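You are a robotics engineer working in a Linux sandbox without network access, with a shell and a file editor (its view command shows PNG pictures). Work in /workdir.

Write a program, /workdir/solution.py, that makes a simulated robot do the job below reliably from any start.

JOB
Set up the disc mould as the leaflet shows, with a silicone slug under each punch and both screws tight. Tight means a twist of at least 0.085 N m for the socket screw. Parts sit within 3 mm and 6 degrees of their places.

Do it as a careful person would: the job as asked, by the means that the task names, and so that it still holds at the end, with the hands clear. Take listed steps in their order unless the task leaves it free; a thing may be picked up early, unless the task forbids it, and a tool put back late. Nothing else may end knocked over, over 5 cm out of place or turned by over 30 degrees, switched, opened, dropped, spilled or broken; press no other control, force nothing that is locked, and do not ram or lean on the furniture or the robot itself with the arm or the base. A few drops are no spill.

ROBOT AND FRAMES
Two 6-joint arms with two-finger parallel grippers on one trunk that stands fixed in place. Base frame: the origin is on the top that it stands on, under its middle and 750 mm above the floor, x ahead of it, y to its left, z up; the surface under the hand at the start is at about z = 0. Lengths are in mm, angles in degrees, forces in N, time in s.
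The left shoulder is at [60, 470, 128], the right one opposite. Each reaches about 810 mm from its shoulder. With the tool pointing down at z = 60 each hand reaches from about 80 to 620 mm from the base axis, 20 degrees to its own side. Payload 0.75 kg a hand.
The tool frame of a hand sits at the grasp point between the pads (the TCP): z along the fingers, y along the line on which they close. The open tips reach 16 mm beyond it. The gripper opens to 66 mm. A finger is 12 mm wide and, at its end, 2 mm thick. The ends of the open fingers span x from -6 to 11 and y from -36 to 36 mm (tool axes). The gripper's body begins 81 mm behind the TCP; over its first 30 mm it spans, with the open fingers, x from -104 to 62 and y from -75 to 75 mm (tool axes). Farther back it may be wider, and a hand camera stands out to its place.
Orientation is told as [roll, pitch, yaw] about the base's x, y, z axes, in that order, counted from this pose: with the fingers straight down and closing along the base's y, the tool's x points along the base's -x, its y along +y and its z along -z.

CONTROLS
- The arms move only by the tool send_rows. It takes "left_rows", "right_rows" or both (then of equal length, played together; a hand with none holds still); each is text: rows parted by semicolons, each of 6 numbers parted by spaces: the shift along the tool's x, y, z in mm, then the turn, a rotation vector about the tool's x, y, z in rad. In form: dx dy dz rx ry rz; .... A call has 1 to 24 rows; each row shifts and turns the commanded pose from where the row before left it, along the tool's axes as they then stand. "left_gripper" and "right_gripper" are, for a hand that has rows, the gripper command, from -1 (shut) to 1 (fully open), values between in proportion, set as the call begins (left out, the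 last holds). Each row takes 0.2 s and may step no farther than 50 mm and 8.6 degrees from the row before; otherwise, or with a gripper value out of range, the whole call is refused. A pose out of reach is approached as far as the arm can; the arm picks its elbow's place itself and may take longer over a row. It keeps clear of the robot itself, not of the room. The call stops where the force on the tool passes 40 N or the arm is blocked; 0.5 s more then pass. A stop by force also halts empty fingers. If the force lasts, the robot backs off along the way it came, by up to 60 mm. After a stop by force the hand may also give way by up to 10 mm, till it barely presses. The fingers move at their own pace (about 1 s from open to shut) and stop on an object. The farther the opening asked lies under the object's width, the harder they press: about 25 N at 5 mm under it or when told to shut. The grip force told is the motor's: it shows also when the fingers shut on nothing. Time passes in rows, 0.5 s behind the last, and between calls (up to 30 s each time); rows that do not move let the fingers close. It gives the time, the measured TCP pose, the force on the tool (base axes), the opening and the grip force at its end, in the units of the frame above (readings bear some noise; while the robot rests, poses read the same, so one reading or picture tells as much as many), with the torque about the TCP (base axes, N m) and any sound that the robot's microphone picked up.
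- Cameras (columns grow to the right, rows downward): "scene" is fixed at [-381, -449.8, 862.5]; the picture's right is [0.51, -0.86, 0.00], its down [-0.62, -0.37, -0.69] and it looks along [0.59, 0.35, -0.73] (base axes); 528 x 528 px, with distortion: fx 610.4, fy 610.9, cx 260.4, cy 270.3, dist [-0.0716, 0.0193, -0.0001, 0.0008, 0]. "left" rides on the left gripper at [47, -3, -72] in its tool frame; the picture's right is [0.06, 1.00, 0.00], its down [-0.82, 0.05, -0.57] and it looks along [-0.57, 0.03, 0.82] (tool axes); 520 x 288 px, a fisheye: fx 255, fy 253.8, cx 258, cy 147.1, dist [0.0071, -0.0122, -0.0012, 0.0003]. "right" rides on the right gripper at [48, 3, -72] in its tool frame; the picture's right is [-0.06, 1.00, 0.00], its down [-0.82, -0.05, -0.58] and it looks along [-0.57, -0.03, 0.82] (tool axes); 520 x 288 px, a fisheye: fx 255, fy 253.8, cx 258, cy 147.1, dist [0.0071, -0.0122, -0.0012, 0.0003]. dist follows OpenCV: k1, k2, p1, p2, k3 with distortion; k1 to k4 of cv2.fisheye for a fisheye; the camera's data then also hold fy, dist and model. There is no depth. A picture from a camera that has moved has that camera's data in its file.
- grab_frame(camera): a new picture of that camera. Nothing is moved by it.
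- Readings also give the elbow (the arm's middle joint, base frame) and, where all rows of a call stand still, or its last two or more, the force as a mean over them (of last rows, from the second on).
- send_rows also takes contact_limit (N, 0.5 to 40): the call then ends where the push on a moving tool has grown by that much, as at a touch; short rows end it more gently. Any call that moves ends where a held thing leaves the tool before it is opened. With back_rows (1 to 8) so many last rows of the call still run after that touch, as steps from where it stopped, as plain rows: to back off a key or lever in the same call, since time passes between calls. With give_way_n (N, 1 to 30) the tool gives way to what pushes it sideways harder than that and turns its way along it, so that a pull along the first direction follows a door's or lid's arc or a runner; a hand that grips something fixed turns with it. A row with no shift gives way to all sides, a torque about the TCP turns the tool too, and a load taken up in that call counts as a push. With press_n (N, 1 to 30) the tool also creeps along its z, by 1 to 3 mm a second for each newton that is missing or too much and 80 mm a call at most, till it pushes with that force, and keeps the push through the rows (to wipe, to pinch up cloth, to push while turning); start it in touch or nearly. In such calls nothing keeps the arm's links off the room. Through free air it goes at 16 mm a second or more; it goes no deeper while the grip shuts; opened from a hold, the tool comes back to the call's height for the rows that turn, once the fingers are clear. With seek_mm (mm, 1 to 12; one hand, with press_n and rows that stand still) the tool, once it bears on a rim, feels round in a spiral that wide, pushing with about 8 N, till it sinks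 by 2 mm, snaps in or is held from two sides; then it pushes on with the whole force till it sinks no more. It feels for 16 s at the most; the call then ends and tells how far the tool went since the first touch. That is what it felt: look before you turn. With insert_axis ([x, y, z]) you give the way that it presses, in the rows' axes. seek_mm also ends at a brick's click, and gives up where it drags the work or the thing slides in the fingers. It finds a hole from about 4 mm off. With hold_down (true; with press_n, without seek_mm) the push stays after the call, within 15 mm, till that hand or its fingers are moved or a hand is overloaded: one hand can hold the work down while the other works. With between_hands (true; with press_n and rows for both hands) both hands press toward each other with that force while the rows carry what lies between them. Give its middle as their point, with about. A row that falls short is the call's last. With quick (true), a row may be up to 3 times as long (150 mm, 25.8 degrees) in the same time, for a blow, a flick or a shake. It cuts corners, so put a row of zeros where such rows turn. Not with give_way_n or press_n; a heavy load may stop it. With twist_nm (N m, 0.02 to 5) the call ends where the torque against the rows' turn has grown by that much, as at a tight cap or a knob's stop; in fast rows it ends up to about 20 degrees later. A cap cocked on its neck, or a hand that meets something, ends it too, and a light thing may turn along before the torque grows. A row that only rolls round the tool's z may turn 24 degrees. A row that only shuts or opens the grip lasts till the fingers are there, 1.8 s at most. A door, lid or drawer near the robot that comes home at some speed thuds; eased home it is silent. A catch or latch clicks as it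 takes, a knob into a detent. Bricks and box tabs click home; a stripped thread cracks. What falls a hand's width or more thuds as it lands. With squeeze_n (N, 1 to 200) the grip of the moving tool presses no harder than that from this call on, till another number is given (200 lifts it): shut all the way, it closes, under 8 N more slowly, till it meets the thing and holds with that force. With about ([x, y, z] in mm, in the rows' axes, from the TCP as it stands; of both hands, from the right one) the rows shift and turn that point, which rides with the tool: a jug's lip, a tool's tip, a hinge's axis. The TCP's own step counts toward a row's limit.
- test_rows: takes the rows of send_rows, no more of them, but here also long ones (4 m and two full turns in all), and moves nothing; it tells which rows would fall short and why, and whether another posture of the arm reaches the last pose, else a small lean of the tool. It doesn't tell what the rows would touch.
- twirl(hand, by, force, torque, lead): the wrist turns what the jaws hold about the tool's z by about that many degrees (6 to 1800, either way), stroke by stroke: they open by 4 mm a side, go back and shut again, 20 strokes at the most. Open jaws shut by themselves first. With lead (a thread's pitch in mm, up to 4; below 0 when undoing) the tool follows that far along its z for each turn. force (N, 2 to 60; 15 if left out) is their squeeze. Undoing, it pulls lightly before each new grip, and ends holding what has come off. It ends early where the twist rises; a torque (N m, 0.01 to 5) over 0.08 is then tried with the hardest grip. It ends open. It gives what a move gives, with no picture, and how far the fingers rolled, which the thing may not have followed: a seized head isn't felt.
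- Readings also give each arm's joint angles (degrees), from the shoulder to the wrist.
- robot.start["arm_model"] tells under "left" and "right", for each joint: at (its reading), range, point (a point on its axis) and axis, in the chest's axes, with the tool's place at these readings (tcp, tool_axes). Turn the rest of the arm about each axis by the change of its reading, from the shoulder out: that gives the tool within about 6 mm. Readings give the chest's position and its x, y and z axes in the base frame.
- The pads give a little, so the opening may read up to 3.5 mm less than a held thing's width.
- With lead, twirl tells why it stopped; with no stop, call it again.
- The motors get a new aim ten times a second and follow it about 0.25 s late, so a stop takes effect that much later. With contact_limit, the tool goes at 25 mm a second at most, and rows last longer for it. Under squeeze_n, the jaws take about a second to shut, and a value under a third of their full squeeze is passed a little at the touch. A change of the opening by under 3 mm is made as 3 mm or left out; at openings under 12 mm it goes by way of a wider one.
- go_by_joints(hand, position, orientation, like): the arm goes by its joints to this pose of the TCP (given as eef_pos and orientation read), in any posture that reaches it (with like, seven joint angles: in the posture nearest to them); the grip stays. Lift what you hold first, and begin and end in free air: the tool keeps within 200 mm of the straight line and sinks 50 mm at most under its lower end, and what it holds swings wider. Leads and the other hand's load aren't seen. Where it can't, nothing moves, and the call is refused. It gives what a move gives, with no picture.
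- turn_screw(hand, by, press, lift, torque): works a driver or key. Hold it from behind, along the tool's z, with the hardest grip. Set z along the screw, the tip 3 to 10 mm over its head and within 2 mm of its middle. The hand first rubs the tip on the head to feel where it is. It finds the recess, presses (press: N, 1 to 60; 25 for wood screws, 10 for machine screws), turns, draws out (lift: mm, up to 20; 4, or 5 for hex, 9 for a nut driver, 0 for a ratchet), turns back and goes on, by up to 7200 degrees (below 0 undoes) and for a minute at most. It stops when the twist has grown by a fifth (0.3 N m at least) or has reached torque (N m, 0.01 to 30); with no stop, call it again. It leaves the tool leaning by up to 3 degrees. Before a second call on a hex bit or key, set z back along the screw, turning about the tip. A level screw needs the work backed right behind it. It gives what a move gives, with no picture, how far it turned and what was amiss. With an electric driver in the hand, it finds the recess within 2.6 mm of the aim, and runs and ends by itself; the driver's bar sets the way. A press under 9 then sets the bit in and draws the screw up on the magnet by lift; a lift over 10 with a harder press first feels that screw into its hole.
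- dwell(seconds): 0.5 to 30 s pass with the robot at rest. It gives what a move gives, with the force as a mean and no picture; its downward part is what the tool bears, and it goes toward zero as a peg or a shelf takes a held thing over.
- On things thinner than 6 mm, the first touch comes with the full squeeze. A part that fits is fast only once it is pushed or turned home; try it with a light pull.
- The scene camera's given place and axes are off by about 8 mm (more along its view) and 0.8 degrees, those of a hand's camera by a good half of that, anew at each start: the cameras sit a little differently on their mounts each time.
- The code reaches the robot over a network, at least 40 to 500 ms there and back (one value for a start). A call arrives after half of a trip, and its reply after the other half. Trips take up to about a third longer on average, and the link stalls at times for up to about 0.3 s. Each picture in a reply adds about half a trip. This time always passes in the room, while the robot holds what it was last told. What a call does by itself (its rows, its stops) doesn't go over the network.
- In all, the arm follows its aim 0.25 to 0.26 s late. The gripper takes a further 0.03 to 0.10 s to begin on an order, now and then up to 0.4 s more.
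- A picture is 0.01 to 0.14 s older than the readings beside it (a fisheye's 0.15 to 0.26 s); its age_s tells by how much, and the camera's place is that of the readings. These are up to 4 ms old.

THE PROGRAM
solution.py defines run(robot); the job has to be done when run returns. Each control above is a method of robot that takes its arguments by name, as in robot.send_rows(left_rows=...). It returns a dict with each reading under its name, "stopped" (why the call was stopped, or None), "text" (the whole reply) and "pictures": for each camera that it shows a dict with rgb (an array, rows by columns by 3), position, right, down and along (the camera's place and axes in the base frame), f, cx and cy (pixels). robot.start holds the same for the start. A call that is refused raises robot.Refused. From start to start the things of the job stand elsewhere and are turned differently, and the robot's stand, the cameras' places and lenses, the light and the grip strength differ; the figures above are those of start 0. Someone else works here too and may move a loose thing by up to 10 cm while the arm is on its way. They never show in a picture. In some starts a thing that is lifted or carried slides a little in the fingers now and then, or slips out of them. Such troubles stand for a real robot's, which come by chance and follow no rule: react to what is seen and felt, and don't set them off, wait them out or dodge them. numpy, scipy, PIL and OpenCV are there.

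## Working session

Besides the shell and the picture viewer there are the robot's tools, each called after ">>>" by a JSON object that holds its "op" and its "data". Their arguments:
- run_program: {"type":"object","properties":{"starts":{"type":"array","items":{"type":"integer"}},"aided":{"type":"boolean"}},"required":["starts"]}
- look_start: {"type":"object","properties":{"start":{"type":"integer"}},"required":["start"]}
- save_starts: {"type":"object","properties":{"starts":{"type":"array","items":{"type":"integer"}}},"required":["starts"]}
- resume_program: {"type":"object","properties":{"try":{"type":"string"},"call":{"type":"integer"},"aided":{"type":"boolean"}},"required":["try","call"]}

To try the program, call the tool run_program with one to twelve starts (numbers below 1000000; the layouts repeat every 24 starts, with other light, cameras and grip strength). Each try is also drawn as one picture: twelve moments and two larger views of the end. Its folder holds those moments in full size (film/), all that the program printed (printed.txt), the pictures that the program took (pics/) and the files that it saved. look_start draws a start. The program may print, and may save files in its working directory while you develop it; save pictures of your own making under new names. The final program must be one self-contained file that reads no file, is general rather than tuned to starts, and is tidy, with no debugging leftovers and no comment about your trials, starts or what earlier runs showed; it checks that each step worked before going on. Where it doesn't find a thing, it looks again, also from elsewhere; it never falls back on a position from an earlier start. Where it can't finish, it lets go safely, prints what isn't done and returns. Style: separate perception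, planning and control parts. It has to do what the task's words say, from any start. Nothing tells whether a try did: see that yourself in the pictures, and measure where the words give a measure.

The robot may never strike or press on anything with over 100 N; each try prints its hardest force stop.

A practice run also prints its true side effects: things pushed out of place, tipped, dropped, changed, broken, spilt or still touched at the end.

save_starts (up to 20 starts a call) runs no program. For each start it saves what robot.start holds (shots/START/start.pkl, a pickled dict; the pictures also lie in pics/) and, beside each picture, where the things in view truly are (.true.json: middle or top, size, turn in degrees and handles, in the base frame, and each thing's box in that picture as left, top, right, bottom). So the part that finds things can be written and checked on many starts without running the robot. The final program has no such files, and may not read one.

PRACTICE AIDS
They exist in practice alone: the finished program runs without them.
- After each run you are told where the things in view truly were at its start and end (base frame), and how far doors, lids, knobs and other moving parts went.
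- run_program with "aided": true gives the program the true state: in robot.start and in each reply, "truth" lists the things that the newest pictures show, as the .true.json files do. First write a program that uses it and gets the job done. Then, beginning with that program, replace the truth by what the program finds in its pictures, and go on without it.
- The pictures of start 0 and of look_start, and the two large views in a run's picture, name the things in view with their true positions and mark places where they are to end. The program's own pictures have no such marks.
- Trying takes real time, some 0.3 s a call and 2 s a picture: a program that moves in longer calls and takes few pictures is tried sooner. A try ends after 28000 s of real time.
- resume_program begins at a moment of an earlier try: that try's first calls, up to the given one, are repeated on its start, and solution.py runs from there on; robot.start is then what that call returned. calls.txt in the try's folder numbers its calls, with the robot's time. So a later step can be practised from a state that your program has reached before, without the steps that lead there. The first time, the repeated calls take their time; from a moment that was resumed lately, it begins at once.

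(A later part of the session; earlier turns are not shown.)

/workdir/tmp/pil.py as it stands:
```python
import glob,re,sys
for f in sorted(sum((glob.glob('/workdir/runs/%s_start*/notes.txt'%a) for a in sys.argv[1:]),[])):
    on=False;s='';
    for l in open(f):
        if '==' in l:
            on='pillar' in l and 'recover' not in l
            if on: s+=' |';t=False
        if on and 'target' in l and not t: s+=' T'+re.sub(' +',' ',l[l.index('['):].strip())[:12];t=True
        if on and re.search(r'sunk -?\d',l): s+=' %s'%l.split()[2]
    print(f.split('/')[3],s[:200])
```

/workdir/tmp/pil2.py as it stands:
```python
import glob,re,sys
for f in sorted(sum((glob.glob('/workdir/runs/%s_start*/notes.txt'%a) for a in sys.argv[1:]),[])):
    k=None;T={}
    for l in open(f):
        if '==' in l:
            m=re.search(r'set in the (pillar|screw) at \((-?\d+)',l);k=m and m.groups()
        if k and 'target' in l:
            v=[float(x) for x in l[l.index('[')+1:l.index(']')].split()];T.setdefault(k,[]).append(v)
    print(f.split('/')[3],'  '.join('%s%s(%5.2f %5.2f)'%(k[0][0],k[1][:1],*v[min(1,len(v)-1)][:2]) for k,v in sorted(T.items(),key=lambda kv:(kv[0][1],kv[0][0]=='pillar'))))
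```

>>> {"op": "run_program", "data": {"starts": [65,66,67,68,69,70,71,72,73,74,75,76], "aided": true}}

```text
start 65: the program ran to its end; ended at 1582 s after 1199 calls; force stops 0; side effects: none; picture: runs/038_start65/film.png
truly, at the start (base frame, mm): mould bolster middle [179.0, -46.0, 14.0], turned -68.0 degrees; cavity insert middle [77.0, 105.0, 20.0], turned -96.0 degrees; silicone slug middle [180.0, -187.0, 6.0], turned -82.0 degrees; brass punch middle [72.0, -250.0, 14.0], turned -91.0 degrees; cavity insert middle [18.0, 143.0, 20.0], turned -76.0 degrees; silicone slug middle [115.0, -242.0, 6.0], turned -63.0 degrees; brass punch middle [138.0, -182.0, 14.0], turned -74.0 degrees; cavity insert middle [12.0, 262.0, 20.0], turned -111.0 degrees; silicone slug middle [109.0, -301.0, 6.0], turned -113.0 degrees; brass punch middle [155.0, -287.0, 14.0], turned -88.0 degrees; retainer plate middle [168.0, 206.0, 6.0], turned -109.0 degrees; press plate middle [276.0, 190.0, 6.0], turned -92.0 degrees; guide pillar middle [285.0, -285.0, 44.0], turned -96.0 degrees; guide pillar middle [280.0, -334.0, 44.0], turned -96.0 degrees; stem thermometer middle [273.0, -392.0, 28.0], turned -96.0 degrees; socket screw middle [294.0, -195.0, 26.0], turned -96.0 degrees
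truly, at the end (base frame, mm): mould bolster middle [179.0, -46.0, 14.0], turned -68.0 degrees; retainer plate middle [175.0, -34.0, 34.0], turned -68.0 degrees; press plate middle [175.0, -34.0, 74.0], turned -68.0 degrees; guide pillar middle [161.0, 33.0, 50.0], turned -62.0 degrees; guide pillar middle [188.0, -103.0, 50.0], turned -43.0 degrees; stem thermometer middle [211.0, -127.0, 34.0], turned -31.0 degrees; pin holder middle [284.0, -295.0, 13.0], turned -96.0 degrees; key rest middle [3.0, -286.0, 8.0], turned -70.0 degrees; hex key middle [-3.0, -267.0, 19.0], turned -70.0 degrees; leaflet middle [475.0, -88.0, 133.0], turned -80.0 degrees
13 this grasp of the slug does not suit its sea
open 0

start 66: the program ran to its end; ended at 3790 s after 2682 calls; force stops 0; side effects: none; picture: runs/038_start66/film.png
truly, at the start (base frame, mm): mould bolster middle [164.0, 2.0, 14.0], turned -77.0 degrees; cavity insert middle [53.0, 135.0, 20.0], turned -109.0 degrees; silicone slug middle [137.0, -148.0, 6.0], turned -93.0 degrees; brass punch middle [78.0, -52.0, 14.0], turned -99.0 degrees; cavity insert middle [0.0, 231.0, 20.0], turned -119.0 degrees; silicone slug middle [137.0, -195.0, 6.0], turned -120.0 degrees; brass punch middle [43.0, -216.0, 14.0], turned -94.0 degrees; cavity insert middle [-57.0, 239.0, 20.0], turned -94.0 degrees; silicone slug middle [180.0, -324.0, 6.0], turned -98.0 degrees; brass punch middle [79.0, -314.0, 14.0], turned -93.0 degrees; retainer plate middle [80.0, 268.0, 6.0], turned -95.0 degrees; press plate middle [211.0, 266.0, 6.0], turned -106.0 degrees; guide pillar middle [243.0, -263.0, 44.0], turned -92.0 degrees; guide pillar middle [241.0, -313.0, 44.0], turned -92.0 degrees; stem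 thermometer middle [240.0, -371.0, 28.0], turned -92.0 degrees; socket screw middle [246.0, -173.0, 26.0], turned -92.0 degrees
truly, at the end (base frame, mm): mould bolster middle [167.0, -9.0, 14.0], turned -77.0 degrees; cavity insert middle [173.0, -32.0, 30.0], turned -92.0 degrees; silicone slug middle [137.0, -148.0, 6.0], turned -93.0 degrees; brass punch middle [78.0, -52.0, 14.0], turned -99.0 degrees; cavity insert middle [155.0, 38.0, 30.0], turned -90.0 degrees; silicone slug middle [137.0, -195.0, 6.0], turned -120.0 degrees; brass punch middle [43.0, -216.0, 14.0], turned -94.0 degrees; cavity insert middle [164.0, 3.0, 30.0], turned -21.0 degrees; silicone slug middle [180.0, -324.0, 6.0], turned -98.0 degrees; brass punch middle [79.0, -314.0, 14.0], turned -93.0 degrees; retainer plate middle [164.0, 2.0, 34.0], turned -76.0 degrees; press plate middle [211.0, 266.0, 6.0], turned -106.0 degrees; guide pillar middle [243.0, -263.0, 44.0], turned -92.0 degrees; guide pillar middle [241.0, -313.0, 44.0], turned -92.0 degrees; stem thermometer middle [240.0, -371.0, 28.0], turned -92.0 degrees; socket screw middle [136.0, 66.0, 33.0], turned -94.0 degrees
10 the screw does not go down
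10 the screw does not go down
10 the screw does not go down
10 the screw does not go down
10 the screw does not go down
10 the screw does not go down
10 the screw does not go down
10 the screw does not go down
10 the screw does not go down
10 the screw does not go down
10 the screw does not go down
10 the screw does not go down
10 the screw does not go down
END 10 tighten the screw at (-80.0, -13.0) the screw does not go down
open 11

start 67: the program ran to its end; ended at 4374 s after 2660 calls; force stops 0; side effects: none; picture: runs/038_start67/film.png
truly, at the start (base frame, mm): mould bolster middle [161.0, -43.0, 14.0], turned -74.0 degrees; cavity insert middle [-3.0, 111.0, 20.0], turned -126.0 degrees; silicone slug middle [271.0, -154.0, 6.0], turned -58.0 degrees; brass punch middle [136.0, -179.0, 14.0], turned -110.0 degrees; cavity insert middle [64.0, 136.0, 20.0], turned -81.0 degrees; silicone slug middle [186.0, -173.0, 6.0], turned -92.0 degrees; brass punch middle [74.0, -285.0, 14.0], turned -57.0 degrees; cavity insert middle [71.0, 256.0, 20.0], turned -117.0 degrees; silicone slug middle [152.0, -359.0, 6.0], turned -108.0 degrees; brass punch middle [77.0, -342.0, 14.0], turned -74.0 degrees; retainer plate middle [160.0, 186.0, 6.0], turned -72.0 degrees; press plate middle [349.0, 59.0, 6.0], turned -90.0 degrees; guide pillar middle [285.0, -323.0, 44.0], turned -78.0 degrees; guide pillar middle [296.0, -372.0, 44.0], turned -78.0 degrees; stem thermometer middle [307.0, -429.0, 28.0], turned -78.0 degrees; socket screw middle [267.0, -235.0, 26.0], turned -78.0 degrees
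truly, at the end (base frame, mm): mould bolster middle [162.0, -59.0, 14.0], turned -73.0 degrees; cavity insert middle [148.0, -14.0, 30.0], turned -160.0 degrees; silicone slug middle [271.0, -154.0, 6.0], turned -58.0 degrees; brass punch middle [136.0, -179.0, 14.0], turned -110.0 degrees; cavity insert middle [170.0, -82.0, 30.0], turned -62.0 degrees; silicone slug middle [186.0, -173.0, 6.0], turned -92.0 degrees; brass punch middle [74.0, -285.0, 14.0], turned -57.0 degrees; cavity insert middle [158.0, -48.0, 30.0], turned -84.0 degrees; silicone slug middle [152.0, -359.0, 6.0], turned -108.0 degrees; brass punch middle [77.0, -342.0, 14.0], turned -74.0 degrees; retainer plate middle [159.0, -48.0, 34.0], turned -72.0 degrees; press plate middle [349.0, 59.0, 6.0], turned -90.0 degrees; guide pillar middle [285.0, -323.0, 44.0], turned -78.0 degrees; guide pillar middle [296.0, -372.0, 44.0], turned -78.0 degrees; stem thermometer middle [307.0, -429.0, 28.0], turned -78.0 degrees; socket screw middle [126.0, 14.0, 33.0], turned -91.0 degrees
2 the insert is not where it was
10 the screw does not go down
10 the screw does not go down
10 the screw does not go down
10 the screw does not go down
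10 the screw does not go down
10 the screw does not go down
10 the screw does not go down
10 the screw does not go down
10 the screw does not go down
10 the screw does not go down
10 the screw does not go down
10 the screw does not go down
10 the screw does not go down
END 10 tighten the screw at (-80.0, -13.0) the screw does not go down
open 11

start 68: the program ran to its end; ended at 1599 s after 1157 calls; force stops 0; side effects: none; picture: runs/038_start68/film.png
truly, at the start (base frame, mm): mould bolster middle [191.0, -20.0, 14.0], turned -66.0 degrees; cavity insert middle [27.0, 81.0, 20.0], turned -69.0 degrees; silicone slug middle [149.0, -156.0, 6.0], turned -124.0 degrees; brass punch middle [119.0, -217.0, 14.0], turned -94.0 degrees; cavity insert middle [-2.0, 184.0, 20.0], turned -114.0 degrees; silicone slug middle [169.0, -264.0, 6.0], turned -95.0 degrees; brass punch middle [45.0, -286.0, 14.0], turned -78.0 degrees; cavity insert middle [-21.0, 240.0, 20.0], turned -87.0 degrees; silicone slug middle [173.0, -360.0, 6.0], turned -59.0 degrees; brass punch middle [90.0, -263.0, 14.0], turned -97.0 degrees; retainer plate middle [131.0, 230.0, 6.0], turned -86.0 degrees; press plate middle [279.0, 207.0, 6.0], turned -80.0 degrees; guide pillar middle [282.0, -307.0, 44.0], turned -102.0 degrees; guide pillar middle [271.0, -356.0, 44.0], turned -102.0 degrees; stem thermometer middle [259.0, -413.0, 28.0], turned -102.0 degrees; socket screw middle [301.0, -219.0, 26.0], turned -102.0 degrees
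truly, at the end (base frame, mm): mould bolster middle [191.0, -20.0, 14.0], turned -66.0 degrees; retainer plate middle [186.0, -9.0, 34.0], turned -67.0 degrees; press plate middle [186.0, -9.0, 74.0], turned -66.0 degrees; guide pillar middle [171.0, 58.0, 50.0], turned -55.0 degrees; guide pillar middle [202.0, -77.0, 50.0], turned -51.0 degrees; stem thermometer middle [227.0, -99.0, 34.0], turned -18.0 degrees; pin holder middle [279.0, -317.0, 13.0], turned -102.0 degrees; leaflet middle [464.0, -118.0, 133.0], turned -89.0 degrees; key rest middle [38.0, -194.0, 8.0], turned -65.0 degrees; hex key middle [30.0, -175.0, 19.0], turned -65.0 degrees; stock carton middle [547.0, 411.0, 50.0], turned -93.0 degrees
13 this grasp of the slug does not suit its sea
open 0

start 69: the program ran to its end; ended at 3084 s after 2304 calls; force stops 0; side effects: none; picture: runs/038_start69/film.png
truly, at the start (base frame, mm): mould bolster middle [165.0, 15.0, 14.0], turned -63.0 degrees; cavity insert middle [53.0, 69.0, 20.0], turned -68.0 degrees; silicone slug middle [330.0, -107.0, 6.0], turned -63.0 degrees; brass punch middle [29.0, -80.0, 14.0], turned -53.0 degrees; cavity insert middle [40.0, 211.0, 20.0], turned -66.0 degrees; silicone slug middle [161.0, -269.0, 6.0], turned -105.0 degrees; brass punch middle [35.0, -181.0, 14.0], turned -65.0 degrees; cavity insert middle [-8.0, 318.0, 20.0], turned -53.0 degrees; silicone slug middle [183.0, -157.0, 6.0], turned -57.0 degrees; brass punch middle [94.0, -175.0, 14.0], turned -114.0 degrees; retainer plate middle [152.0, 227.0, 6.0], turned -85.0 degrees; press plate middle [256.0, 264.0, 6.0], turned -80.0 degrees; guide pillar middle [295.0, -255.0, 44.0], turned -104.0 degrees; guide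 pillar middle [283.0, -303.0, 44.0], turned -104.0 degrees; stem thermometer middle [268.0, -360.0, 28.0], turned -104.0 degrees; socket screw middle [317.0, -168.0, 26.0], turned -104.0 degrees
truly, at the end (base frame, mm): mould bolster middle [166.0, 8.0, 14.0], turned -62.0 degrees; cavity insert middle [143.0, 50.0, 30.0], turned -54.0 degrees; silicone slug middle [330.0, -107.0, 6.0], turned -63.0 degrees; brass punch middle [29.0, -80.0, 14.0], turned -53.0 degrees; cavity insert middle [177.0, -13.0, 30.0], turned -52.0 degrees; silicone slug middle [161.0, -269.0, 6.0], turned -105.0 degrees; brass punch middle [35.0, -181.0, 14.0], turned -65.0 degrees; cavity insert middle [160.0, 19.0, 30.0], turned -8.0 degrees; silicone slug middle [183.0, -157.0, 6.0], turned -57.0 degrees; brass punch middle [94.0, -175.0, 14.0], turned -114.0 degrees; retainer plate middle [160.0, 18.0, 34.0], turned -61.0 degrees; press plate middle [256.0, 264.0, 6.0], turned -80.0 degrees; guide pillar middle [295.0, -255.0, 44.0], turned -104.0 degrees; guide pillar middle [283.0, -303.0, 44.0], turned -104.0 degrees; stem thermometer middle [268.0, -360.0, 28.0], turned -104.0 degrees; socket screw middle [204.0, -35.0, 33.0], turned -114.0 degrees
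10 the screw does not go down
10 the screw does not go down
10 the screw does not go down
10 the screw does not go down
10 the screw does not go down
10 the screw is not down
10 the screw does not go down
10 the screw does not go down
10 the screw does not go down
10 the screw does not go down
10 the screw does not go down
10 the screw does not go down
10 the screw does not go down
END 10 tighten the screw at (-80.0, -13.0) the screw does not go down
open 11

start 70: the program ran to its end; ended at 1827 s after 1329 calls; force stops 0; side effects: none; picture: runs/038_start70/film.png
truly, at the start (base frame, mm): mould bolster middle [155.0, -55.0, 14.0], turned -115.0 degrees; cavity insert middle [80.0, 103.0, 20.0], turned -56.0 degrees; silicone slug middle [247.0, -195.0, 6.0], turned -78.0 degrees; brass punch middle [47.0, -137.0, 14.0], turned -117.0 degrees; cavity insert middle [9.0, 187.0, 20.0], turned -114.0 degrees; silicone slug middle [251.0, -295.0, 6.0], turned -52.0 degrees; brass punch middle [146.0, -249.0, 14.0], turned -111.0 degrees; cavity insert middle [14.0, 277.0, 20.0], turned -119.0 degrees; silicone slug middle [195.0, -382.0, 6.0], turned -83.0 degrees; brass punch middle [146.0, -347.0, 14.0], turned -58.0 degrees; retainer plate middle [150.0, 147.0, 6.0], turned -93.0 degrees; press plate middle [315.0, 110.0, 6.0], turned -81.0 degrees; guide pillar middle [320.0, -290.0, 44.0], turned -85.0 degrees; guide pillar middle [325.0, -340.0, 44.0], turned -85.0 degrees; stem thermometer middle [331.0, -398.0, 28.0], turned -85.0 degrees; socket screw middle [312.0, -201.0, 26.0], turned -85.0 degrees
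truly, at the end (base frame, mm): mould bolster middle [155.0, -55.0, 14.0], turned -115.0 degrees; cavity insert middle [145.0, -76.0, 30.0], turned -104.0 degrees; retainer plate middle [161.0, -43.0, 34.0], turned -116.0 degrees; press plate middle [161.0, -45.0, 74.0], turned -115.0 degrees; guide pillar middle [202.0, 12.0, 50.0], turned -81.0 degrees; guide pillar middle [120.0, -100.0, 50.0], turned -65.0 degrees; stem thermometer middle [118.0, -134.0, 34.0], turned -36.0 degrees; socket screw middle [143.0, -111.0, 33.0], turned -85.0 degrees; pin holder middle [321.0, -300.0, 13.0], turned -85.0 degrees; key rest middle [29.0, -299.0, 8.0], turned -86.0 degrees; hex key middle [28.0, -279.0, 19.0], turned -86.0 degrees; stock carton middle [547.0, 411.0, 50.0], turned -93.0 degrees; leaflet middle [498.0, 33.0, 133.0], turned -86.0 degrees
13 this grasp of the slug does not suit its sea
open 0

start 71: the program ran to its end; ended at 1926 s after 1260 calls; force stops 0; side effects: none; picture: runs/038_start71/film.png
truly, at the start (base frame, mm): mould bolster middle [208.0, -33.0, 14.0], turned -88.0 degrees; cavity insert middle [18.0, 98.0, 20.0], turned -65.0 degrees; silicone slug middle [159.0, -245.0, 6.0], turned -114.0 degrees; brass punch middle [118.0, -168.0, 14.0], turned -95.0 degrees; cavity insert middle [115.0, 62.0, 20.0], turned -119.0 degrees; silicone slug middle [204.0, -210.0, 6.0], turned -71.0 degrees; brass punch middle [2.0, -283.0, 14.0], turned -109.0 degrees; cavity insert middle [68.0, 301.0, 20.0], turned -85.0 degrees; silicone slug middle [164.0, -367.0, 6.0], turned -69.0 degrees; brass punch middle [141.0, -322.0, 14.0], turned -123.0 degrees; retainer plate middle [162.0, 195.0, 6.0], turned -85.0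 degrees; press plate middle [303.0, 137.0, 6.0], turned -90.0 degrees; guide pillar middle [272.0, -294.0, 44.0], turned -83.0 degrees; guide pillar middle [278.0, -344.0, 44.0], turned -83.0 degrees; stem thermometer middle [285.0, -401.0, 28.0], turned -83.0 degrees; socket screw middle [262.0, -205.0, 26.0], turned -83.0 degrees
truly, at the end (base frame, mm): mould bolster middle [208.0, -33.0, 14.0], turned -88.0 degrees; retainer plate middle [208.0, -21.0, 34.0], turned -89.0 degrees; press plate middle [208.0, -22.0, 74.0], turned -89.0 degrees; guide pillar middle [219.0, 47.0, 50.0], turned -70.0 degrees; guide pillar middle [197.0, -90.0, 50.0], turned -36.0 degrees; stem thermometer middle [211.0, -122.0, 34.0], turned -7.0 degrees; socket screw middle [223.0, -89.0, 33.0], turned -106.0 degrees; pin holder middle [273.0, -304.0, 13.0], turned -83.0 degrees; key rest middle [68.0, -284.0, 8.0], turned -78.0 degrees; hex key middle [63.0, -265.0, 19.0], turned -78.0 degrees; stock carton middle [547.0, 411.0, 50.0], turned -93.0 degrees; leaflet middle [486.0, 38.0, 133.0], turned -101.0 degrees
13 this grasp of the slug does not suit its sea
19 the mould is not where it was
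open 0

start 72: the program ran to its end; ended at 2099 s after 1412 calls; force stops 0; side effects: none; picture: runs/038_start72/film.png
truly, at the start (base frame, mm): mould bolster middle [206.0, -31.0, 14.0], turned -53.0 degrees; cavity insert middle [71.0, 120.0, 20.0], turned -108.0 degrees; silicone slug middle [161.0, -240.0, 6.0], turned -119.0 degrees; brass punch middle [105.0, -194.0, 14.0], turned -66.0 degrees; cavity insert middle [74.0, 179.0, 20.0], turned -60.0 degrees; silicone slug middle [193.0, -302.0, 6.0], turned -57.0 degrees; brass punch middle [99.0, -280.0, 14.0], turned -79.0 degrees; cavity insert middle [108.0, 298.0, 20.0], turned -103.0 degrees; silicone slug middle [179.0, -339.0, 6.0], turned -87.0 degrees; brass punch middle [178.0, -400.0, 14.0], turned -81.0 degrees; retainer plate middle [176.0, 216.0, 6.0], turned -89.0 degrees; press plate middle [280.0, 218.0, 6.0], turned -115.0 degrees; guide pillar middle [257.0, -312.0, 44.0], turned -88.0 degrees; guide pillar middle [259.0, -362.0, 44.0], turned -88.0 degrees; stem thermometer middle [262.0, -420.0, 28.0], turned -88.0 degrees; socket screw middle [253.0, -222.0, 26.0], turned -88.0 degrees
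truly, at the end (base frame, mm): mould bolster middle [206.0, -31.0, 14.0], turned -53.0 degrees; retainer plate middle [199.0, -21.0, 34.0], turned -53.0 degrees; press plate middle [199.0, -21.0, 74.0], turned -54.0 degrees; guide pillar middle [169.0, 41.0, 50.0], turned -37.0 degrees; guide pillar middle [229.0, -83.0, 50.0], turned -50.0 degrees; stem thermometer middle [259.0, -101.0, 34.0], turned 23.0 degrees; socket screw middle [250.0, -68.0, 33.0], turned -105.0 degrees; socket screw middle [148.0, 26.0, 33.0], turned -67.0 degrees; pin holder middle [257.0, -322.0, 13.0], turned -88.0 degrees; leaflet middle [440.0, -162.0, 133.0], turned -97.0 degrees; key rest middle [30.0, -193.0, 8.0], turned -83.0 degrees; stock carton middle [547.0, 411.0, 50.0], turned -93.0 degrees; hex key middle [28.0, -173.0, 19.0], turned -83.0 degrees
2 the left arm was stopped in row 6 (left hand
3 this grasp of the insert does not suit its s
12 this grasp of the slug does not suit its sea
13 this grasp of the slug does not suit its sea
15 the punch is not where it was
16 the fingers do not get to the punch
16 this grasp of the punch does not suit its se
16 the right arm was stopped in row 6 (right ha
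16 this grasp of the punch does not suit its se
open 0

start 73: the program ran to its end; ended at 1761 s after 1274 calls; force stops 0; side effects: none; picture: runs/038_start73/film.png
truly, at the start (base frame, mm): mould bolster middle [148.0, -19.0, 14.0], turned -93.0 degrees; cavity insert middle [8.0, 84.0, 20.0], turned -85.0 degrees; silicone slug middle [157.0, -190.0, 6.0], turned -99.0 degrees; brass punch middle [65.0, -106.0, 14.0], turned -105.0 degrees; cavity insert middle [-27.0, 186.0, 20.0], turned -94.0 degrees; silicone slug middle [218.0, -118.0, 6.0], turned -94.0 degrees; brass punch middle [92.0, -222.0, 14.0], turned -58.0 degrees; cavity insert middle [72.0, 352.0, 20.0], turned -115.0 degrees; silicone slug middle [146.0, -276.0, 6.0], turned -98.0 degrees; brass punch middle [78.0, -315.0, 14.0], turned -102.0 degrees; retainer plate middle [86.0, 232.0, 6.0], turned -106.0 degrees; press plate middle [195.0, 223.0, 6.0], turned -107.0 degrees; guide pillar middle [221.0, -258.0, 44.0], turned -94.0 degrees; guide pillar middle [217.0, -308.0, 44.0], turned -94.0 degrees; stem thermometer middle [213.0, -366.0, 28.0], turned -94.0 degrees; socket screw middle [224.0, -210.0, 26.0], turned -94.0 degrees
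truly, at the end (base frame, mm): mould bolster middle [149.0, -19.0, 14.0], turned -93.0 degrees; retainer plate middle [149.0, -7.0, 34.0], turned -93.0 degrees; press plate middle [151.0, -7.0, 74.0], turned -93.0 degrees; guide pillar middle [166.0, 60.0, 50.0], turned -121.0 degrees; guide pillar middle [133.0, -74.0, 50.0], turned -79.0 degrees; stem thermometer middle [145.0, -106.0, 34.0], turned -99.0 degrees; pin holder middle [220.0, -268.0, 13.0], turned -94.0 degrees; leaflet middle [384.0, 117.0, 133.0], turned -91.0 degrees; stock carton middle [497.0, 461.0, 50.0], turned -93.0 degrees; key rest middle [-10.0, -215.0, 8.0], turned -110.0 degrees; hex key middle [-3.0, -196.0, 19.0], turned -110.0 degrees
13 this grasp of the slug does not suit its sea
16 the right arm was stopped in row 5 (right ha
open 0

start 74: the program ran to its end; ended at 2066 s after 1589 calls; force stops 0; side effects: none; picture: runs/038_start74/film.png
truly, at the start (base frame, mm): mould bolster middle [136.0, -58.0, 14.0], turned -81.0 degrees; cavity insert middle [29.0, 103.0, 20.0], turned -113.0 degrees; silicone slug middle [322.0, -91.0, 6.0], turned -83.0 degrees; brass punch middle [132.0, -233.0, 14.0], turned -115.0 degrees; cavity insert middle [60.0, 173.0, 20.0], turned -102.0 degrees; silicone slug middle [193.0, -267.0, 6.0], turned -107.0 degrees; brass punch middle [151.0, -295.0, 14.0], turned -96.0 degrees; cavity insert middle [3.0, 203.0, 20.0], turned -97.0 degrees; silicone slug middle [178.0, -344.0, 6.0], turned -75.0 degrees; brass punch middle [104.0, -317.0, 14.0], turned -90.0 degrees; retainer plate middle [156.0, 231.0, 6.0], turned -65.0 degrees; press plate middle [285.0, 152.0, 6.0], turned -86.0 degrees; guide pillar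 middle [296.0, -321.0, 44.0], turned -77.0 degrees; guide pillar middle [308.0, -370.0, 44.0], turned -77.0 degrees; stem thermometer middle [321.0, -426.0, 28.0], turned -77.0 degrees; socket screw middle [275.0, -234.0, 26.0], turned -77.0 degrees
truly, at the end (base frame, mm): mould bolster middle [136.0, -58.0, 14.0], turned -81.0 degrees; retainer plate middle [134.0, -46.0, 34.0], turned -82.0 degrees; press plate middle [135.0, -46.0, 74.0], turned -81.0 degrees; guide pillar middle [137.0, 23.0, 50.0], turned -70.0 degrees; guide pillar middle [131.0, -115.0, 50.0], turned -25.0 degrees; stem thermometer middle [150.0, -144.0, 34.0], turned 7.0 degrees; socket screw middle [157.0, -111.0, 33.0], turned -88.0 degrees; pin holder middle [298.0, -331.0, 13.0], turned -77.0 degrees; key rest middle [29.0, -247.0, 8.0], turned -57.0 degrees; hex key middle [18.0, -230.0, 19.0], turned -57.0 degrees; leaflet middle [495.0, 7.0, 133.0], turned -87.0 degrees
3 the insert is not where it was
13 this grasp of the slug does not suit its sea
17 the pillar is not home
17 the pillar is not home
open 0

start 75: the program ran to its end; ended at 2395 s after 1577 calls; force stops 1, the hardest at 45 N; side effects: none; picture: runs/038_start75/film.png
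truly, at the start (base frame, mm): mould bolster middle [152.0, -58.0, 14.0], turned -79.0 degrees; cavity insert middle [29.0, 114.0, 20.0], turned -80.0 degrees; silicone slug middle [193.0, -191.0, 6.0], turned -109.0 degrees; brass punch middle [22.0, -127.0, 14.0], turned -117.0 degrees; cavity insert middle [4.0, 195.0, 20.0], turned -90.0 degrees; silicone slug middle [167.0, -276.0, 6.0], turned -101.0 degrees; brass punch middle [142.0, -230.0, 14.0], turned -95.0 degrees; cavity insert middle [34.0, 284.0, 20.0], turned -109.0 degrees; silicone slug middle [276.0, -374.0, 6.0], turned -81.0 degrees; brass punch middle [116.0, -322.0, 14.0], turned -86.0 degrees; retainer plate middle [128.0, 193.0, 6.0], turned -105.0 degrees; press plate middle [272.0, 227.0, 6.0], turned -119.0 degrees; guide pillar middle [263.0, -197.0, 44.0], turned -98.0 degrees; guide pillar middle [257.0, -247.0, 44.0], turned -98.0 degrees; stem thermometer middle [249.0, -305.0, 28.0], turned -98.0 degrees; socket screw middle [275.0, -108.0, 26.0], turned -98.0 degrees
truly, at the end (base frame, mm): mould bolster middle [152.0, -58.0, 14.0], turned -79.0 degrees; cavity insert middle [143.0, -10.0, 30.0], turned -151.0 degrees; cavity insert middle [156.0, -82.0, 30.0], turned -64.0 degrees; cavity insert middle [150.0, -46.0, 30.0], turned -75.0 degrees; retainer plate middle [150.0, -46.0, 34.0], turned -80.0 degrees; press plate middle [151.0, -47.0, 74.0], turned -80.0 degrees; guide pillar middle [150.0, 23.0, 50.0], turned -68.0 degrees; guide pillar middle [150.0, -115.0, 50.0], turned -68.0 degrees; stem thermometer middle [169.0, -145.0, 34.0], turned -88.0 degrees; socket screw middle [124.0, 18.0, 33.0], turned -88.0 degrees; pin holder middle [262.0, -207.0, 13.0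], turned -98.0 degrees; key rest middle [16.0, -295.0, 8.0], turned -103.0 degrees; hex key middle [20.0, -275.0, 19.0], turned -103.0 degrees; stock carton middle [547.0, 411.0, 50.0], turned -93.0 degrees; leaflet middle [481.0, -69.0, 133.0], turned -99.0 degrees
3 the left arm was stopped in row 7 (left hand
3 no insert is in sight
3 the insert is not home
3 the right arm was stopped in row 10 (right h
3 this grasp of the insert does not suit its s
open 0

start 76: the program ran to its end; ended at 2353 s after 1447 calls; force stops 0; side effects: none; picture: runs/038_start76/film.png
truly, at the start (base frame, mm): mould bolster middle [190.0, -39.0, 14.0], turned -77.0 degrees; cavity insert middle [-5.0, 119.0, 20.0], turned -94.0 degrees; silicone slug middle [154.0, -258.0, 6.0], turned -85.0 degrees; brass punch middle [95.0, -199.0, 14.0], turned -80.0 degrees; cavity insert middle [61.0, 94.0, 20.0], turned -80.0 degrees; silicone slug middle [94.0, -247.0, 6.0], turned -107.0 degrees; brass punch middle [108.0, -292.0, 14.0], turned -63.0 degrees; cavity insert middle [-5.0, 166.0, 20.0], turned -90.0 degrees; silicone slug middle [204.0, -312.0, 6.0], turned -122.0 degrees; brass punch middle [125.0, -354.0, 14.0], turned -83.0 degrees; retainer plate middle [135.0, 227.0, 6.0], turned -96.0 degrees; press plate middle [238.0, 187.0, 6.0], turned -110.0 degrees; guide pillar middle [301.0, -295.0, 44.0], turned -87.0 degrees; guide pillar middle [304.0, -345.0, 44.0], turned -87.0 degrees; stem thermometer middle [307.0, -403.0, 28.0], turned -87.0 degrees; socket screw middle [296.0, -206.0, 26.0], turned -87.0 degrees
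truly, at the end (base frame, mm): mould bolster middle [191.0, -38.0, 14.0], turned -77.0 degrees; retainer plate middle [188.0, -27.0, 34.0], turned -78.0 degrees; press plate middle [188.0, -27.0, 74.0], turned -78.0 degrees; guide pillar middle [185.0, 42.0, 50.0], turned -66.0 degrees; guide pillar middle [190.0, -96.0, 50.0], turned -47.0 degrees; stem thermometer middle [211.0, -124.0, 34.0], turned 1.0 degrees; pin holder middle [302.0, -305.0, 13.0], turned -87.0 degrees; key rest middle [13.0, -220.0, 8.0], turned -61.0 degrees; hex key middle [3.0, -203.0, 19.0], turned -61.0 degrees; stock carton middle [547.0, 411.0, 50.0], turned -93.0 degrees; leaflet middle [465.0, 85.0, 133.0], turned -81.0 degrees
open 0
```

```bash
cd /workdir && python tmp/fin.py 038; python tmp/pil.py 038; python tmp/pil2.py 038; grep -h " play " runs/038_start7[0-3]/notes.txt | cut -c1-110
```

```text
start65 pre (-0.6 0.8) y0 ret (-0.6 0.8) y0 pil (0.0 -0.1 t0) (0.2 -0.0 t0) z pu41 pu41 pu41 in10 in10 in10 pi10 pi10 pl68 pl28 sl30 sl30 sl30 sc23 sc20 th10
start66 ret (0.6 -0.4) y1 pil  z in10 in10 in10 pl28 sc20
start67 ret (0.6 0.3) y1 pil  z in10 in10 in10 pl28 sc20
start68 pre (-0.1 -0.1) y0 ret (-0.1 -0.1) y-1 pil (0.6 0.5 t0) (-2.5 -2.1 t0) (0.5 -0.1 t0) z pu41 pu41 pu41 in10 in10 in10 pi10 pi65 pi10 pl68 pl28 sl30 sl30 sl30 sc20 sc65 sc20 th9
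start69 ret (0.4 -0.6) y1 pil  z in10 in10 in10 pl28 sc20
start70 pre (0.4 1.2) y0 ret (-1.4 0.4) y-1 pil (-0.6 1.3 t0) (-0.4 0.3 t0) z pu41 pu41 pu41 in10 in10 in10 pi10 pi10 pl68 pl28 sl30 sl30 sl30 sc20 sc20 th9
start71 pre (1.0 0.4) y-1 ret (0.0 0.4) y-1 pil (0.4 0.8 t0) (0.6 0.0 t0) z pu41 pu41 pu41 in10 in10 in10 pi10 pi10 pl68 pl28 sl30 sl30 sl30 sc20 sc20 th10
start72 pre (-0.2 0.4) y-1 ret (-0.2 0.4) y0 pil (0.2 0.8 t0) (-2.2 1.3 t1) (-0.6 0.1 t0) z pu41 pu41 pu41 in10 in10 in10 pi10 pi63 pi10 pl68 pl28 sl30 sl30 sl30 sc20 th10
start73 pre (-0.1 1.4) y0 ret (0.0 -0.6) y0 pil (0.2 -0.2 t1) (-0.2 -0.1 t0) z pu41 pu41 pu41 in10 in10 in10 pi10 pi10 pl68 pl28 sl30 sl30 sl30 sc20 sc20 th9
start74 pre (-0.0 0.9) y0 ret (-0.2 -0.1) y-1 pil (0.2 0.7 t0) (-0.5 -0.9 t0) z pu41 pu41 pu41 in10 in10 in10 pi10 pi10 pl68 pl28 sl30 sl30 sl30 sc20 sc20 th9
start75 pre (1.0 1.1) y-1 ret (-0.2 0.3) y-1 pil (0.1 0.5 t1) (-0.4 0.2 t1) z pu41 pu41 pu41 in10 in10 in10 pi10 pi10 pl68 pl28 sl30 sl30 sl30 sc20 th10
start76 pre (0.6 -0.4) y-1 ret (0.6 -0.4) y-1 pil (0.7 -0.9 t0) (0.3 -1.0 t0) z pu41 pu41 pu41 in10 in10 in10 pi10 pi10 pl68 pl28 sl30 sl30 sl30 sc20 sc20 th10
038_start65  | T[-0.07 -0.03 2.5 -3.5 2.5 | T[-0.01 1.09  18.6 1.7 -4.3 1.7
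038_start66 
038_start67 
038_start68  | T[ 0.38 0.64  17.7 17.8 17.7 17.1 10.6 10.1 -3.7 2.3 | T[ 0.01 -0.64 18.5 17.9 1.1 -4.9 1.1
038_start69 
038_start70  | T[-0.32 0.51  1.0 -5.0 1.0 | T[-0.4 -0.19  1.6 -4.4 1.6
038_start71  | T[ 0.18 0.43  19.8 15.4 2.6 -3.4 2.6 | T[-0.14 -0.76 0.3 -5.7 0.3
038_start72  | T[ 0.01 0.29  2.2 -3.8 2.2 | T[ 0.11 0.42  2.3 -3.7 2.3
038_start73  | T[-0.22 0.05  3.7 3.6 3.2 -2.8 3.2 | T[-0.39 -0.81 18.3 18.0 17.3 8.6 0.0 -6.6 -0.6
038_start74  | T[ 0.24 0.52  19.6 19.4 18.9 17.8 11.3 9.2 3.3 -0.1 5.9 | T[ 0.18 0.46  20.7 19.9 18.3 17.1 10.8 8.6 3.8 -0.8 5.2 | T[ 0.23 0.51  19.6 18.5 18.1 17.1 10.4 8.2 5.9 0.9 -2.5 3.5 | T[ 0.01 -0.77 18.7 
038_start75  | T[ 0.13 0.61  2.8 -3.2 2.8 | T[-0.27 -0.8  19.9 18.0 17.3 16.8 10.8 -0.8 -0.2
038_start76  | T[ 0.35 0.52  17.7 17.2 16.2 0.0 -6.0 0.0 | T[ 0.05 -0.91 17.5 1.0 -5.0 1.0
038_start65 s-( 0.00  0.78)  p-(-0.05 -0.05)  s5(-0.03 -0.05)  p5( 0.01  1.04)
038_start66 s-( 0.40  0.03)  s5( 0.04  0.01)
038_start67 s-( 0.57  0.09)  s5( 0.18 -0.13)
038_start68 s-( 0.45  0.30)  p-( 0.40  0.63)  s5( 0.14  0.12)  p5( 0.04 -0.73)
038_start69 s-( 0.43 -0.24)  s5(-0.00 -0.25)
038_start70 s-( 0.26  0.26)  p-(-0.29  0.53)  s5( 0.25  0.21)  p5(-0.42 -0.21)
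038_start71 s-(-0.07  0.57)  p-( 0.29  0.42)  s5( 0.02 -0.06)  p5(-0.14 -0.82)
038_start72 s-( 0.43 -0.23)  p-( 0.03  0.24)  s5( 0.05 -0.37)  p5( 0.01  0.50)
038_start73 s-( 0.12  0.24)  p-(-0.09  0.06)  s5(-0.00  0.18)  p5(-0.26 -0.85)
038_start74 s-( 0.24  0.32)  p-( 0.34  0.52)  s5( 0.13 -0.13)  p5( 0.02 -0.81)
038_start75 s-( 0.20 -0.23)  p-( 0.22  0.68)  s5(-0.11 -0.08)  p5(-0.19 -0.70)
038_start76 s-( 0.56  0.29)  p-( 0.38  0.49)  s5( 0.10 -0.00)  p5( 0.01 -1.17)
1278   play 0.91 0.77 0.94 59 [ 0.58  0.91 -0.08  0.    0.   -0.35] [0.4  1.21]
1281   play 0.79 0.69 0.90 108 [ 0.25  1.34 -0.07 -0.    0.   -0.49] [0.4  1.21]
1284   play 0.92 0.81 0.93 101 [ 0.76  0.5  -0.08  0.    0.   -0.12] [0.4  1.21]
1287   play 0.72 0.79 0.95 102 [ 0.57  0.48 -0.12  0.    0.   -0.15] [0.4  1.21]
1163   play 0.88 1.00 0.97 104 [-1.76  1.15 -0.06  0.    0.   -0.48] [-0.96  1.45]
1166   play 0.88 0.91 0.97 99 [-1.75  1.17 -0.06 -0.   -0.   -0.43] [-0.96  1.45]
1169   play 0.88 0.57 0.98 107 [-1.36  0.4  -0.02  0.    0.   -0.38] [-0.96  1.45]
1172   play 0.87 0.40 0.96 64 [-1.81  0.69 -0.07  0.    0.   -0.21] [-0.96  1.45]
1206   play 0.88 1.00 0.97 103 [ 0.68  0.37 -0.12 -0.    0.   -0.79] [2.01 0.35]
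1209   play 0.88 0.90 0.97 99 [ 1.    0.21 -0.05  0.   -0.   -0.78] [2.01 0.35]
1212   play 0.86 0.59 0.98 107 [ 1.12 -0.37 -0.06  0.    0.   -0.58] [2.01 0.35]
1215   play 0.86 0.42 0.95 65 [ 0.91 -0.35 -0.1   0.    0.   -0.57] [2.01 0.35]
1359   play 0.88 0.38 0.92 83 [-0.21  1.28 -0.11 -0.    0.   -0.51] [-0.2   0.43]
1362   play 0.87 0.55 0.89 69 [ 0.1   0.6  -0.02 -0.    0.   -0.22] [-0.2   0.43]
1365   play 0.88 0.32 0.73 92 [-0.25  0.25 -0.11 -0.    0.    0.08] [-0.2   0.43]
1368   play 0.90 0.86 0.93 59 [ 0.15  0.56 -0.04 -0.    0.   -0.14] [-0.2   0.43]
1222   play 0.90 0.73 0.84 60 [-0.85  0.42 -0.06 -0.    0.   -0.63] [-0.09  1.37]
1225   play 0.89 0.88 0.95 102 [-0.75  0.54 -0.07 -0.    0.01 -0.64] [-0.09  1.37]
1228   play 0.86 0.67 0.94 105 [-0.9   0.46 -0.03 -0.   -0.   -0.64] [-0.09  1.37]
1231   play 0.87 0.40 0.94 79 [-1.12 -0.32 -0.12  0.    0.   -0.32] [-0.09  1.37]
```

```bash
cd /workdir && for s in 66 67 69; do echo "-- $s"; awk '/== tighten the screw at \(56/{on=1} on' runs/038_start$s/notes.txt | grep -v "group\|spare\|cands" | sed 's/  */ /g' | cut -c1-170 | awk '/== tighten the screw at \(-80/{c++} c>=1 && n++<26'; done
```

```text
-- 66
 694 == tighten the screw at (-80.0, -13.0) 
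 697 take retainer plate left 0 0 [162.15 12.83 28. ] 0
 710 shut 49.8 26.6 [ 0.26 -0.77 -0.71]
 711 twisted 1
 714 turn left 40.72588332116065 -199.27411667883933
 718 screw 0.83 0.69 [-0.16 0.41 2.27] 23.33333333333333 [([23.0, 49.0], 0, 73.0)]
 729 stroke 21.0 {} 7.6 [-0.25 -0.38 -0.61] 25.8 7.6 [ 0.76 -0.24 -1.14] turned 240 None
 736 stroke 21.0 {} 7.6 [-0.96 -0.8 -0.63] 25.9 7.6 [ 1.36 -0.23 -1.06] turned 240 None
 741 stroke 21.0 {} 7.6 [ 0.47 0.45 -0.18] 25.3 7.6 [-0.19 0.21 -0.72] turned 240 None
 749 stroke 21.0 {} 7.6 [-0.21 -0.31 -0.1 ] 26.2 7.6 [ 0.81 -0.2 -0.05] turned 240 None
 757 stroke 21.0 {} 7.6 [-0.38 -0.51 -0.13] 25.9 7.6 [ 0.94 -0.27 -0.57] turned 239 None
 761 screw 0.89 0.69 [0. 0.15 0.31] 22.2655408250904 [([20.0, 46.0], 0, -46.0)]
 775 stroke 21.0 {} 8.0 [-1.01 -0.23 -0.1 ] 26.5 8.0 [-0.08 0.42 0.04] turned 240 None
 785 stroke 21.0 {} 8.0 [ 0.01 0.85 -0.17] 25.1 8.0 [-0.75 0.54 -0.04] turned 240 None
 790 stroke 21.0 {} 8.0 [-0.64 0.22 0.7 ] 25.9 8.0 [-0.96 0.58 0.61] turned 240 None
 798 stroke 21.0 {} 8.4 [-1.47 -0.61 -0.22] 25.8 8.7 [-0.44 0.58 -0.41] turned 239 None
 802 screw 0.90 0.67 [-0.16 0.35 2.14] 20.0 [([20.0, 46.0], 0, -57.0)]
 811 stroke 21.0 {} 8.0 [0.78 1.1 0.25] 25.5 8.0 [ 1.55 -0.27 0.26] turned 240 None
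 819 stroke 21.0 {} 8.4 [ 0.3 0.43 -0.49] 26.3 8.0 [ 0.23 0.32 -0. ] turned 240 None
 829 stroke 21.0 {} 8.4 [-0.32 0.34 -0.63] 26.3 8.7 [-0.51 0.58 -0.66] turned 240 None
 834 stroke 21.0 {} 8.7 [-0.61 -0.3 0.06] 25.7 8.7 [-0.92 0.66 0.3 ] turned 240 None
 838 screw 0.87 0.67 [-0.09 0.34 1.94] 20.0 [([20.0, 46.0], 0, -61.0)]
 844 stroke 21.0 {} 8.4 [-0.09 0.09 -0.56] 25.9 8.4 [-0.15 0.04 -0.3 ] turned 239 None
 852 stroke 21.0 {} 8.4 [-0.31 -0.18 0.6 ] 25.6 8.4 [0. 0.12 0.74] turned 240 None
 859 stroke 21.0 {} 8.4 [-0.4 0.05 0.36] 26.0 8.4 [ 0.43 -0.08 0.62] turned 240 None
 863 screw 0.86 0.67 [-0.19 0.35 2.28] 20.0 [([20.0, 46.0], 0, -64.0)]
-- 67
 671 == tighten the screw at (-80.0, -13.0) 
 674 take retainer plate left 0 0 [161.82 -28.58 28. ] 0
 684 shut 49.4 30.7 [-0.23 -0.33 -0.67]
 685 twisted 1
 688 turn left 39.10430519335084 -200.89569480664915
 692 screw 0.84 0.70 [-0.06 0.01 0.73] 23.429717693381 [([22.0, 48.0], 0, -50.0)]
 700 stroke 21.0 {} 7.7 [0.37 0.81 0.15] 31.2 7.7 [-0.15 0.84 -0.41] turned 240 None
 708 stroke 21.0 {} 7.6 [-0.39 0.34 -0.31] 30.8 7.7 [ 0.76 0.3 -0.82] turned 240 None
 718 stroke 21.0 {} 7.6 [-0.03 0.49 0.63] 30.7 7.7 [0.66 0.39 0.23] turned 239 None
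 726 stroke 21.0 {} 7.9 [ 0.02 0.59 -0.42] 30.4 7.7 [ 1.2 0.36 -0.14] turned 240 None
 733 stroke 21.0 {} 7.7 [-0.65 0.2 0.82] 31.5 0.0 [9.67 4.41 0.05] turned 191 stopped in row 10 (left hand): the held thing left the tool; the commanded pose is now the
 738 screw 0.88 0.67 [-0.3 0.22 2.02] 20.09638436004766 [([20.0, 46.0], 0, -53.0)]
 745 stroke 21.0 {} 7.7 [-0.63 -0.47 0.66] 31.2 7.7 [0.29 0.16 0.97] turned 240 None
 753 stroke 21.0 {} 7.7 [0.01 0.18 0.55] 31.7 7.7 [0.95 0.04 0.58] turned 240 None
 761 stroke 21.0 {} 8.3 [-0.6 -0.36 -0.29] 30.9 8.4 [-0.18 0.47 -0.48] turned 240 None
 766 stroke 21.0 {} 8.3 [-0.03 0.15 0.41] 31.1 8.0 [ 0.97 -0.02 0.93] turned 240 None
 770 screw 0.86 0.67 [-0.33 0.24 2.04] 20.0 [([20.0, 46.0], 0, -57.0)]
 777 stroke 21.0 {} 7.9 [-0.87 -0.17 -0.91] 30.7 7.8 [ 1.19 -0.5 -0.3 ] turned 240 None
 784 stroke 21.0 {} 7.8 [0.39 0.93 0.57] 31.1 7.8 [-2.49 1.13 0.31] turned 240 None
 796 stroke 21.0 {} 8.0 [-0.51 0. 0.69] 31.0 7.9 [-0.78 0.3 0.67] turned 240 None
 804 stroke 21.0 {} 8.2 [-1. -0.42 0.95] 30.6 8.0 [-0.55 0.08 1.45] turned 240 None
 808 screw 0.88 0.67 [-0.27 0.23 2.11] 20.0 [([20.0, 46.0], 0, -60.0)]
 814 stroke 21.0 {} 7.9 [-1.17 -0.42 -0.12] 30.9 8.0 [-3.04 1.29 -0.03] turned 240 None
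 822 stroke 21.0 {} 7.9 [-0.66 0.17 0.65] 31.1 8.0 [-1.2 0.22 0.66] turned 240 None
 830 stroke 21.0 {} 8.2 [-0.05 0.22 0.42] 31.0 8.2 [ 0.97 -0.47 0.81] turned 240 None
 838 stroke 21.0 {} 8.6 [-0.94 -0.4 0.02] 31.5 8.6 [-0.19 0.19 -0.11] turned 240 None
-- 69
 650 == tighten the screw at (-80.0, -13.0) 
 653 take retainer plate left 0 0 [162. 26.91 28. ] 0
 668 shut 49.5 32.8 [-0.03 -0.09 1.17]
 669 twisted 1
 672 turn left 38.70419344622168 -201.29580655377833
 676 screw 0.85 0.67 [-0.14 0.16 1.59] 23.33333333333333 []
 684 stroke 21.0 {} 7.6 [-0.98 -0.33 -0.25] 33.0 7.6 [ 1.51 -0.14 -0.76] turned 240 None
 689 stroke 21.0 {} 7.6 [-0.43 -0.01 0.62] 32.9 7.6 [0.9 0.1 0.1] turned 240 None
 699 stroke 21.0 {} 7.6 [-0.74 -0.12 -0.21] 33.1 7.6 [ 0.9 0.1 -0.75] turned 240 None
 707 stroke 21.0 {} 7.6 [-0.84 -0.42 0.16] 33.5 7.6 [ 1.19 0.08 -0.29] turned 240 None
 720 stroke 21.0 {} 7.6 [-0.12 0.15 -0.27] 33.0 7.6 [ 0.38 0.2 -0.84] turned 240 None
 724 screw 0.89 0.67 [-0.16 0.04 0.44] 21.589188600436646 []
 731 stroke 21.0 {} 7.6 [ 0.11 0.25 -0. ] 33.0 8.5 [-0.14 0.03 0.1 ] turned 240 None
 739 stroke 21.0 {} 8.8 [-0.01 0.38 -1.03] 33.0 8.8 [-0.75 0.23 -0.74] turned 240 None
 747 stroke 21.0 {} 8.7 [-0.43 -0.25 0.44] 33.3 8.5 [-0.69 0.03 1.14] turned 239 None
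 751 screw 0.82 0.47 [-0.19 0.08 1.62] 20.0 []
 759 stroke 21.0 {} 8.5 [-0.14 0.37 0.5 ] 32.5 8.5 [0.2 0.07 0.61] turned 239 None
 766 stroke 21.0 {} 8.5 [-0.44 0.06 0.57] 32.9 8.5 [-1.11 0.51 0.57] turned 239 None
 775 stroke 21.0 {} 8.8 [0.13 0.29 0.04] 32.7 8.8 [-1.31 0.66 0.01] turned 239 None
 779 screw 0.89 0.47 [-0.18 0.07 1.37] 20.0 []
 788 stroke 21.0 {} 8.7 [-0.37 -0.24 -0.56] 32.8 8.5 [-5.19 2.16 0.08] turned 239 None
 795 stroke 21.0 {} 8.8 [-1.14 -0.49 0.01] 32.9 8.5 [-3.57 1.76 0.76] turned 239 None
 805 stroke 21.0 {} 8.8 [ 0.48 0.61 -0.74] 33.1 8.8 [ 0.15 0.39 -0.45] turned 239 None
 809 screw 0.90 0.48 [-0.21 0.12 1.4 ] 20.0 []
 809 TROUBLE Trouble the screw does not go down
 809 == tighten the screw at (-80.0, -13.0) recover
```

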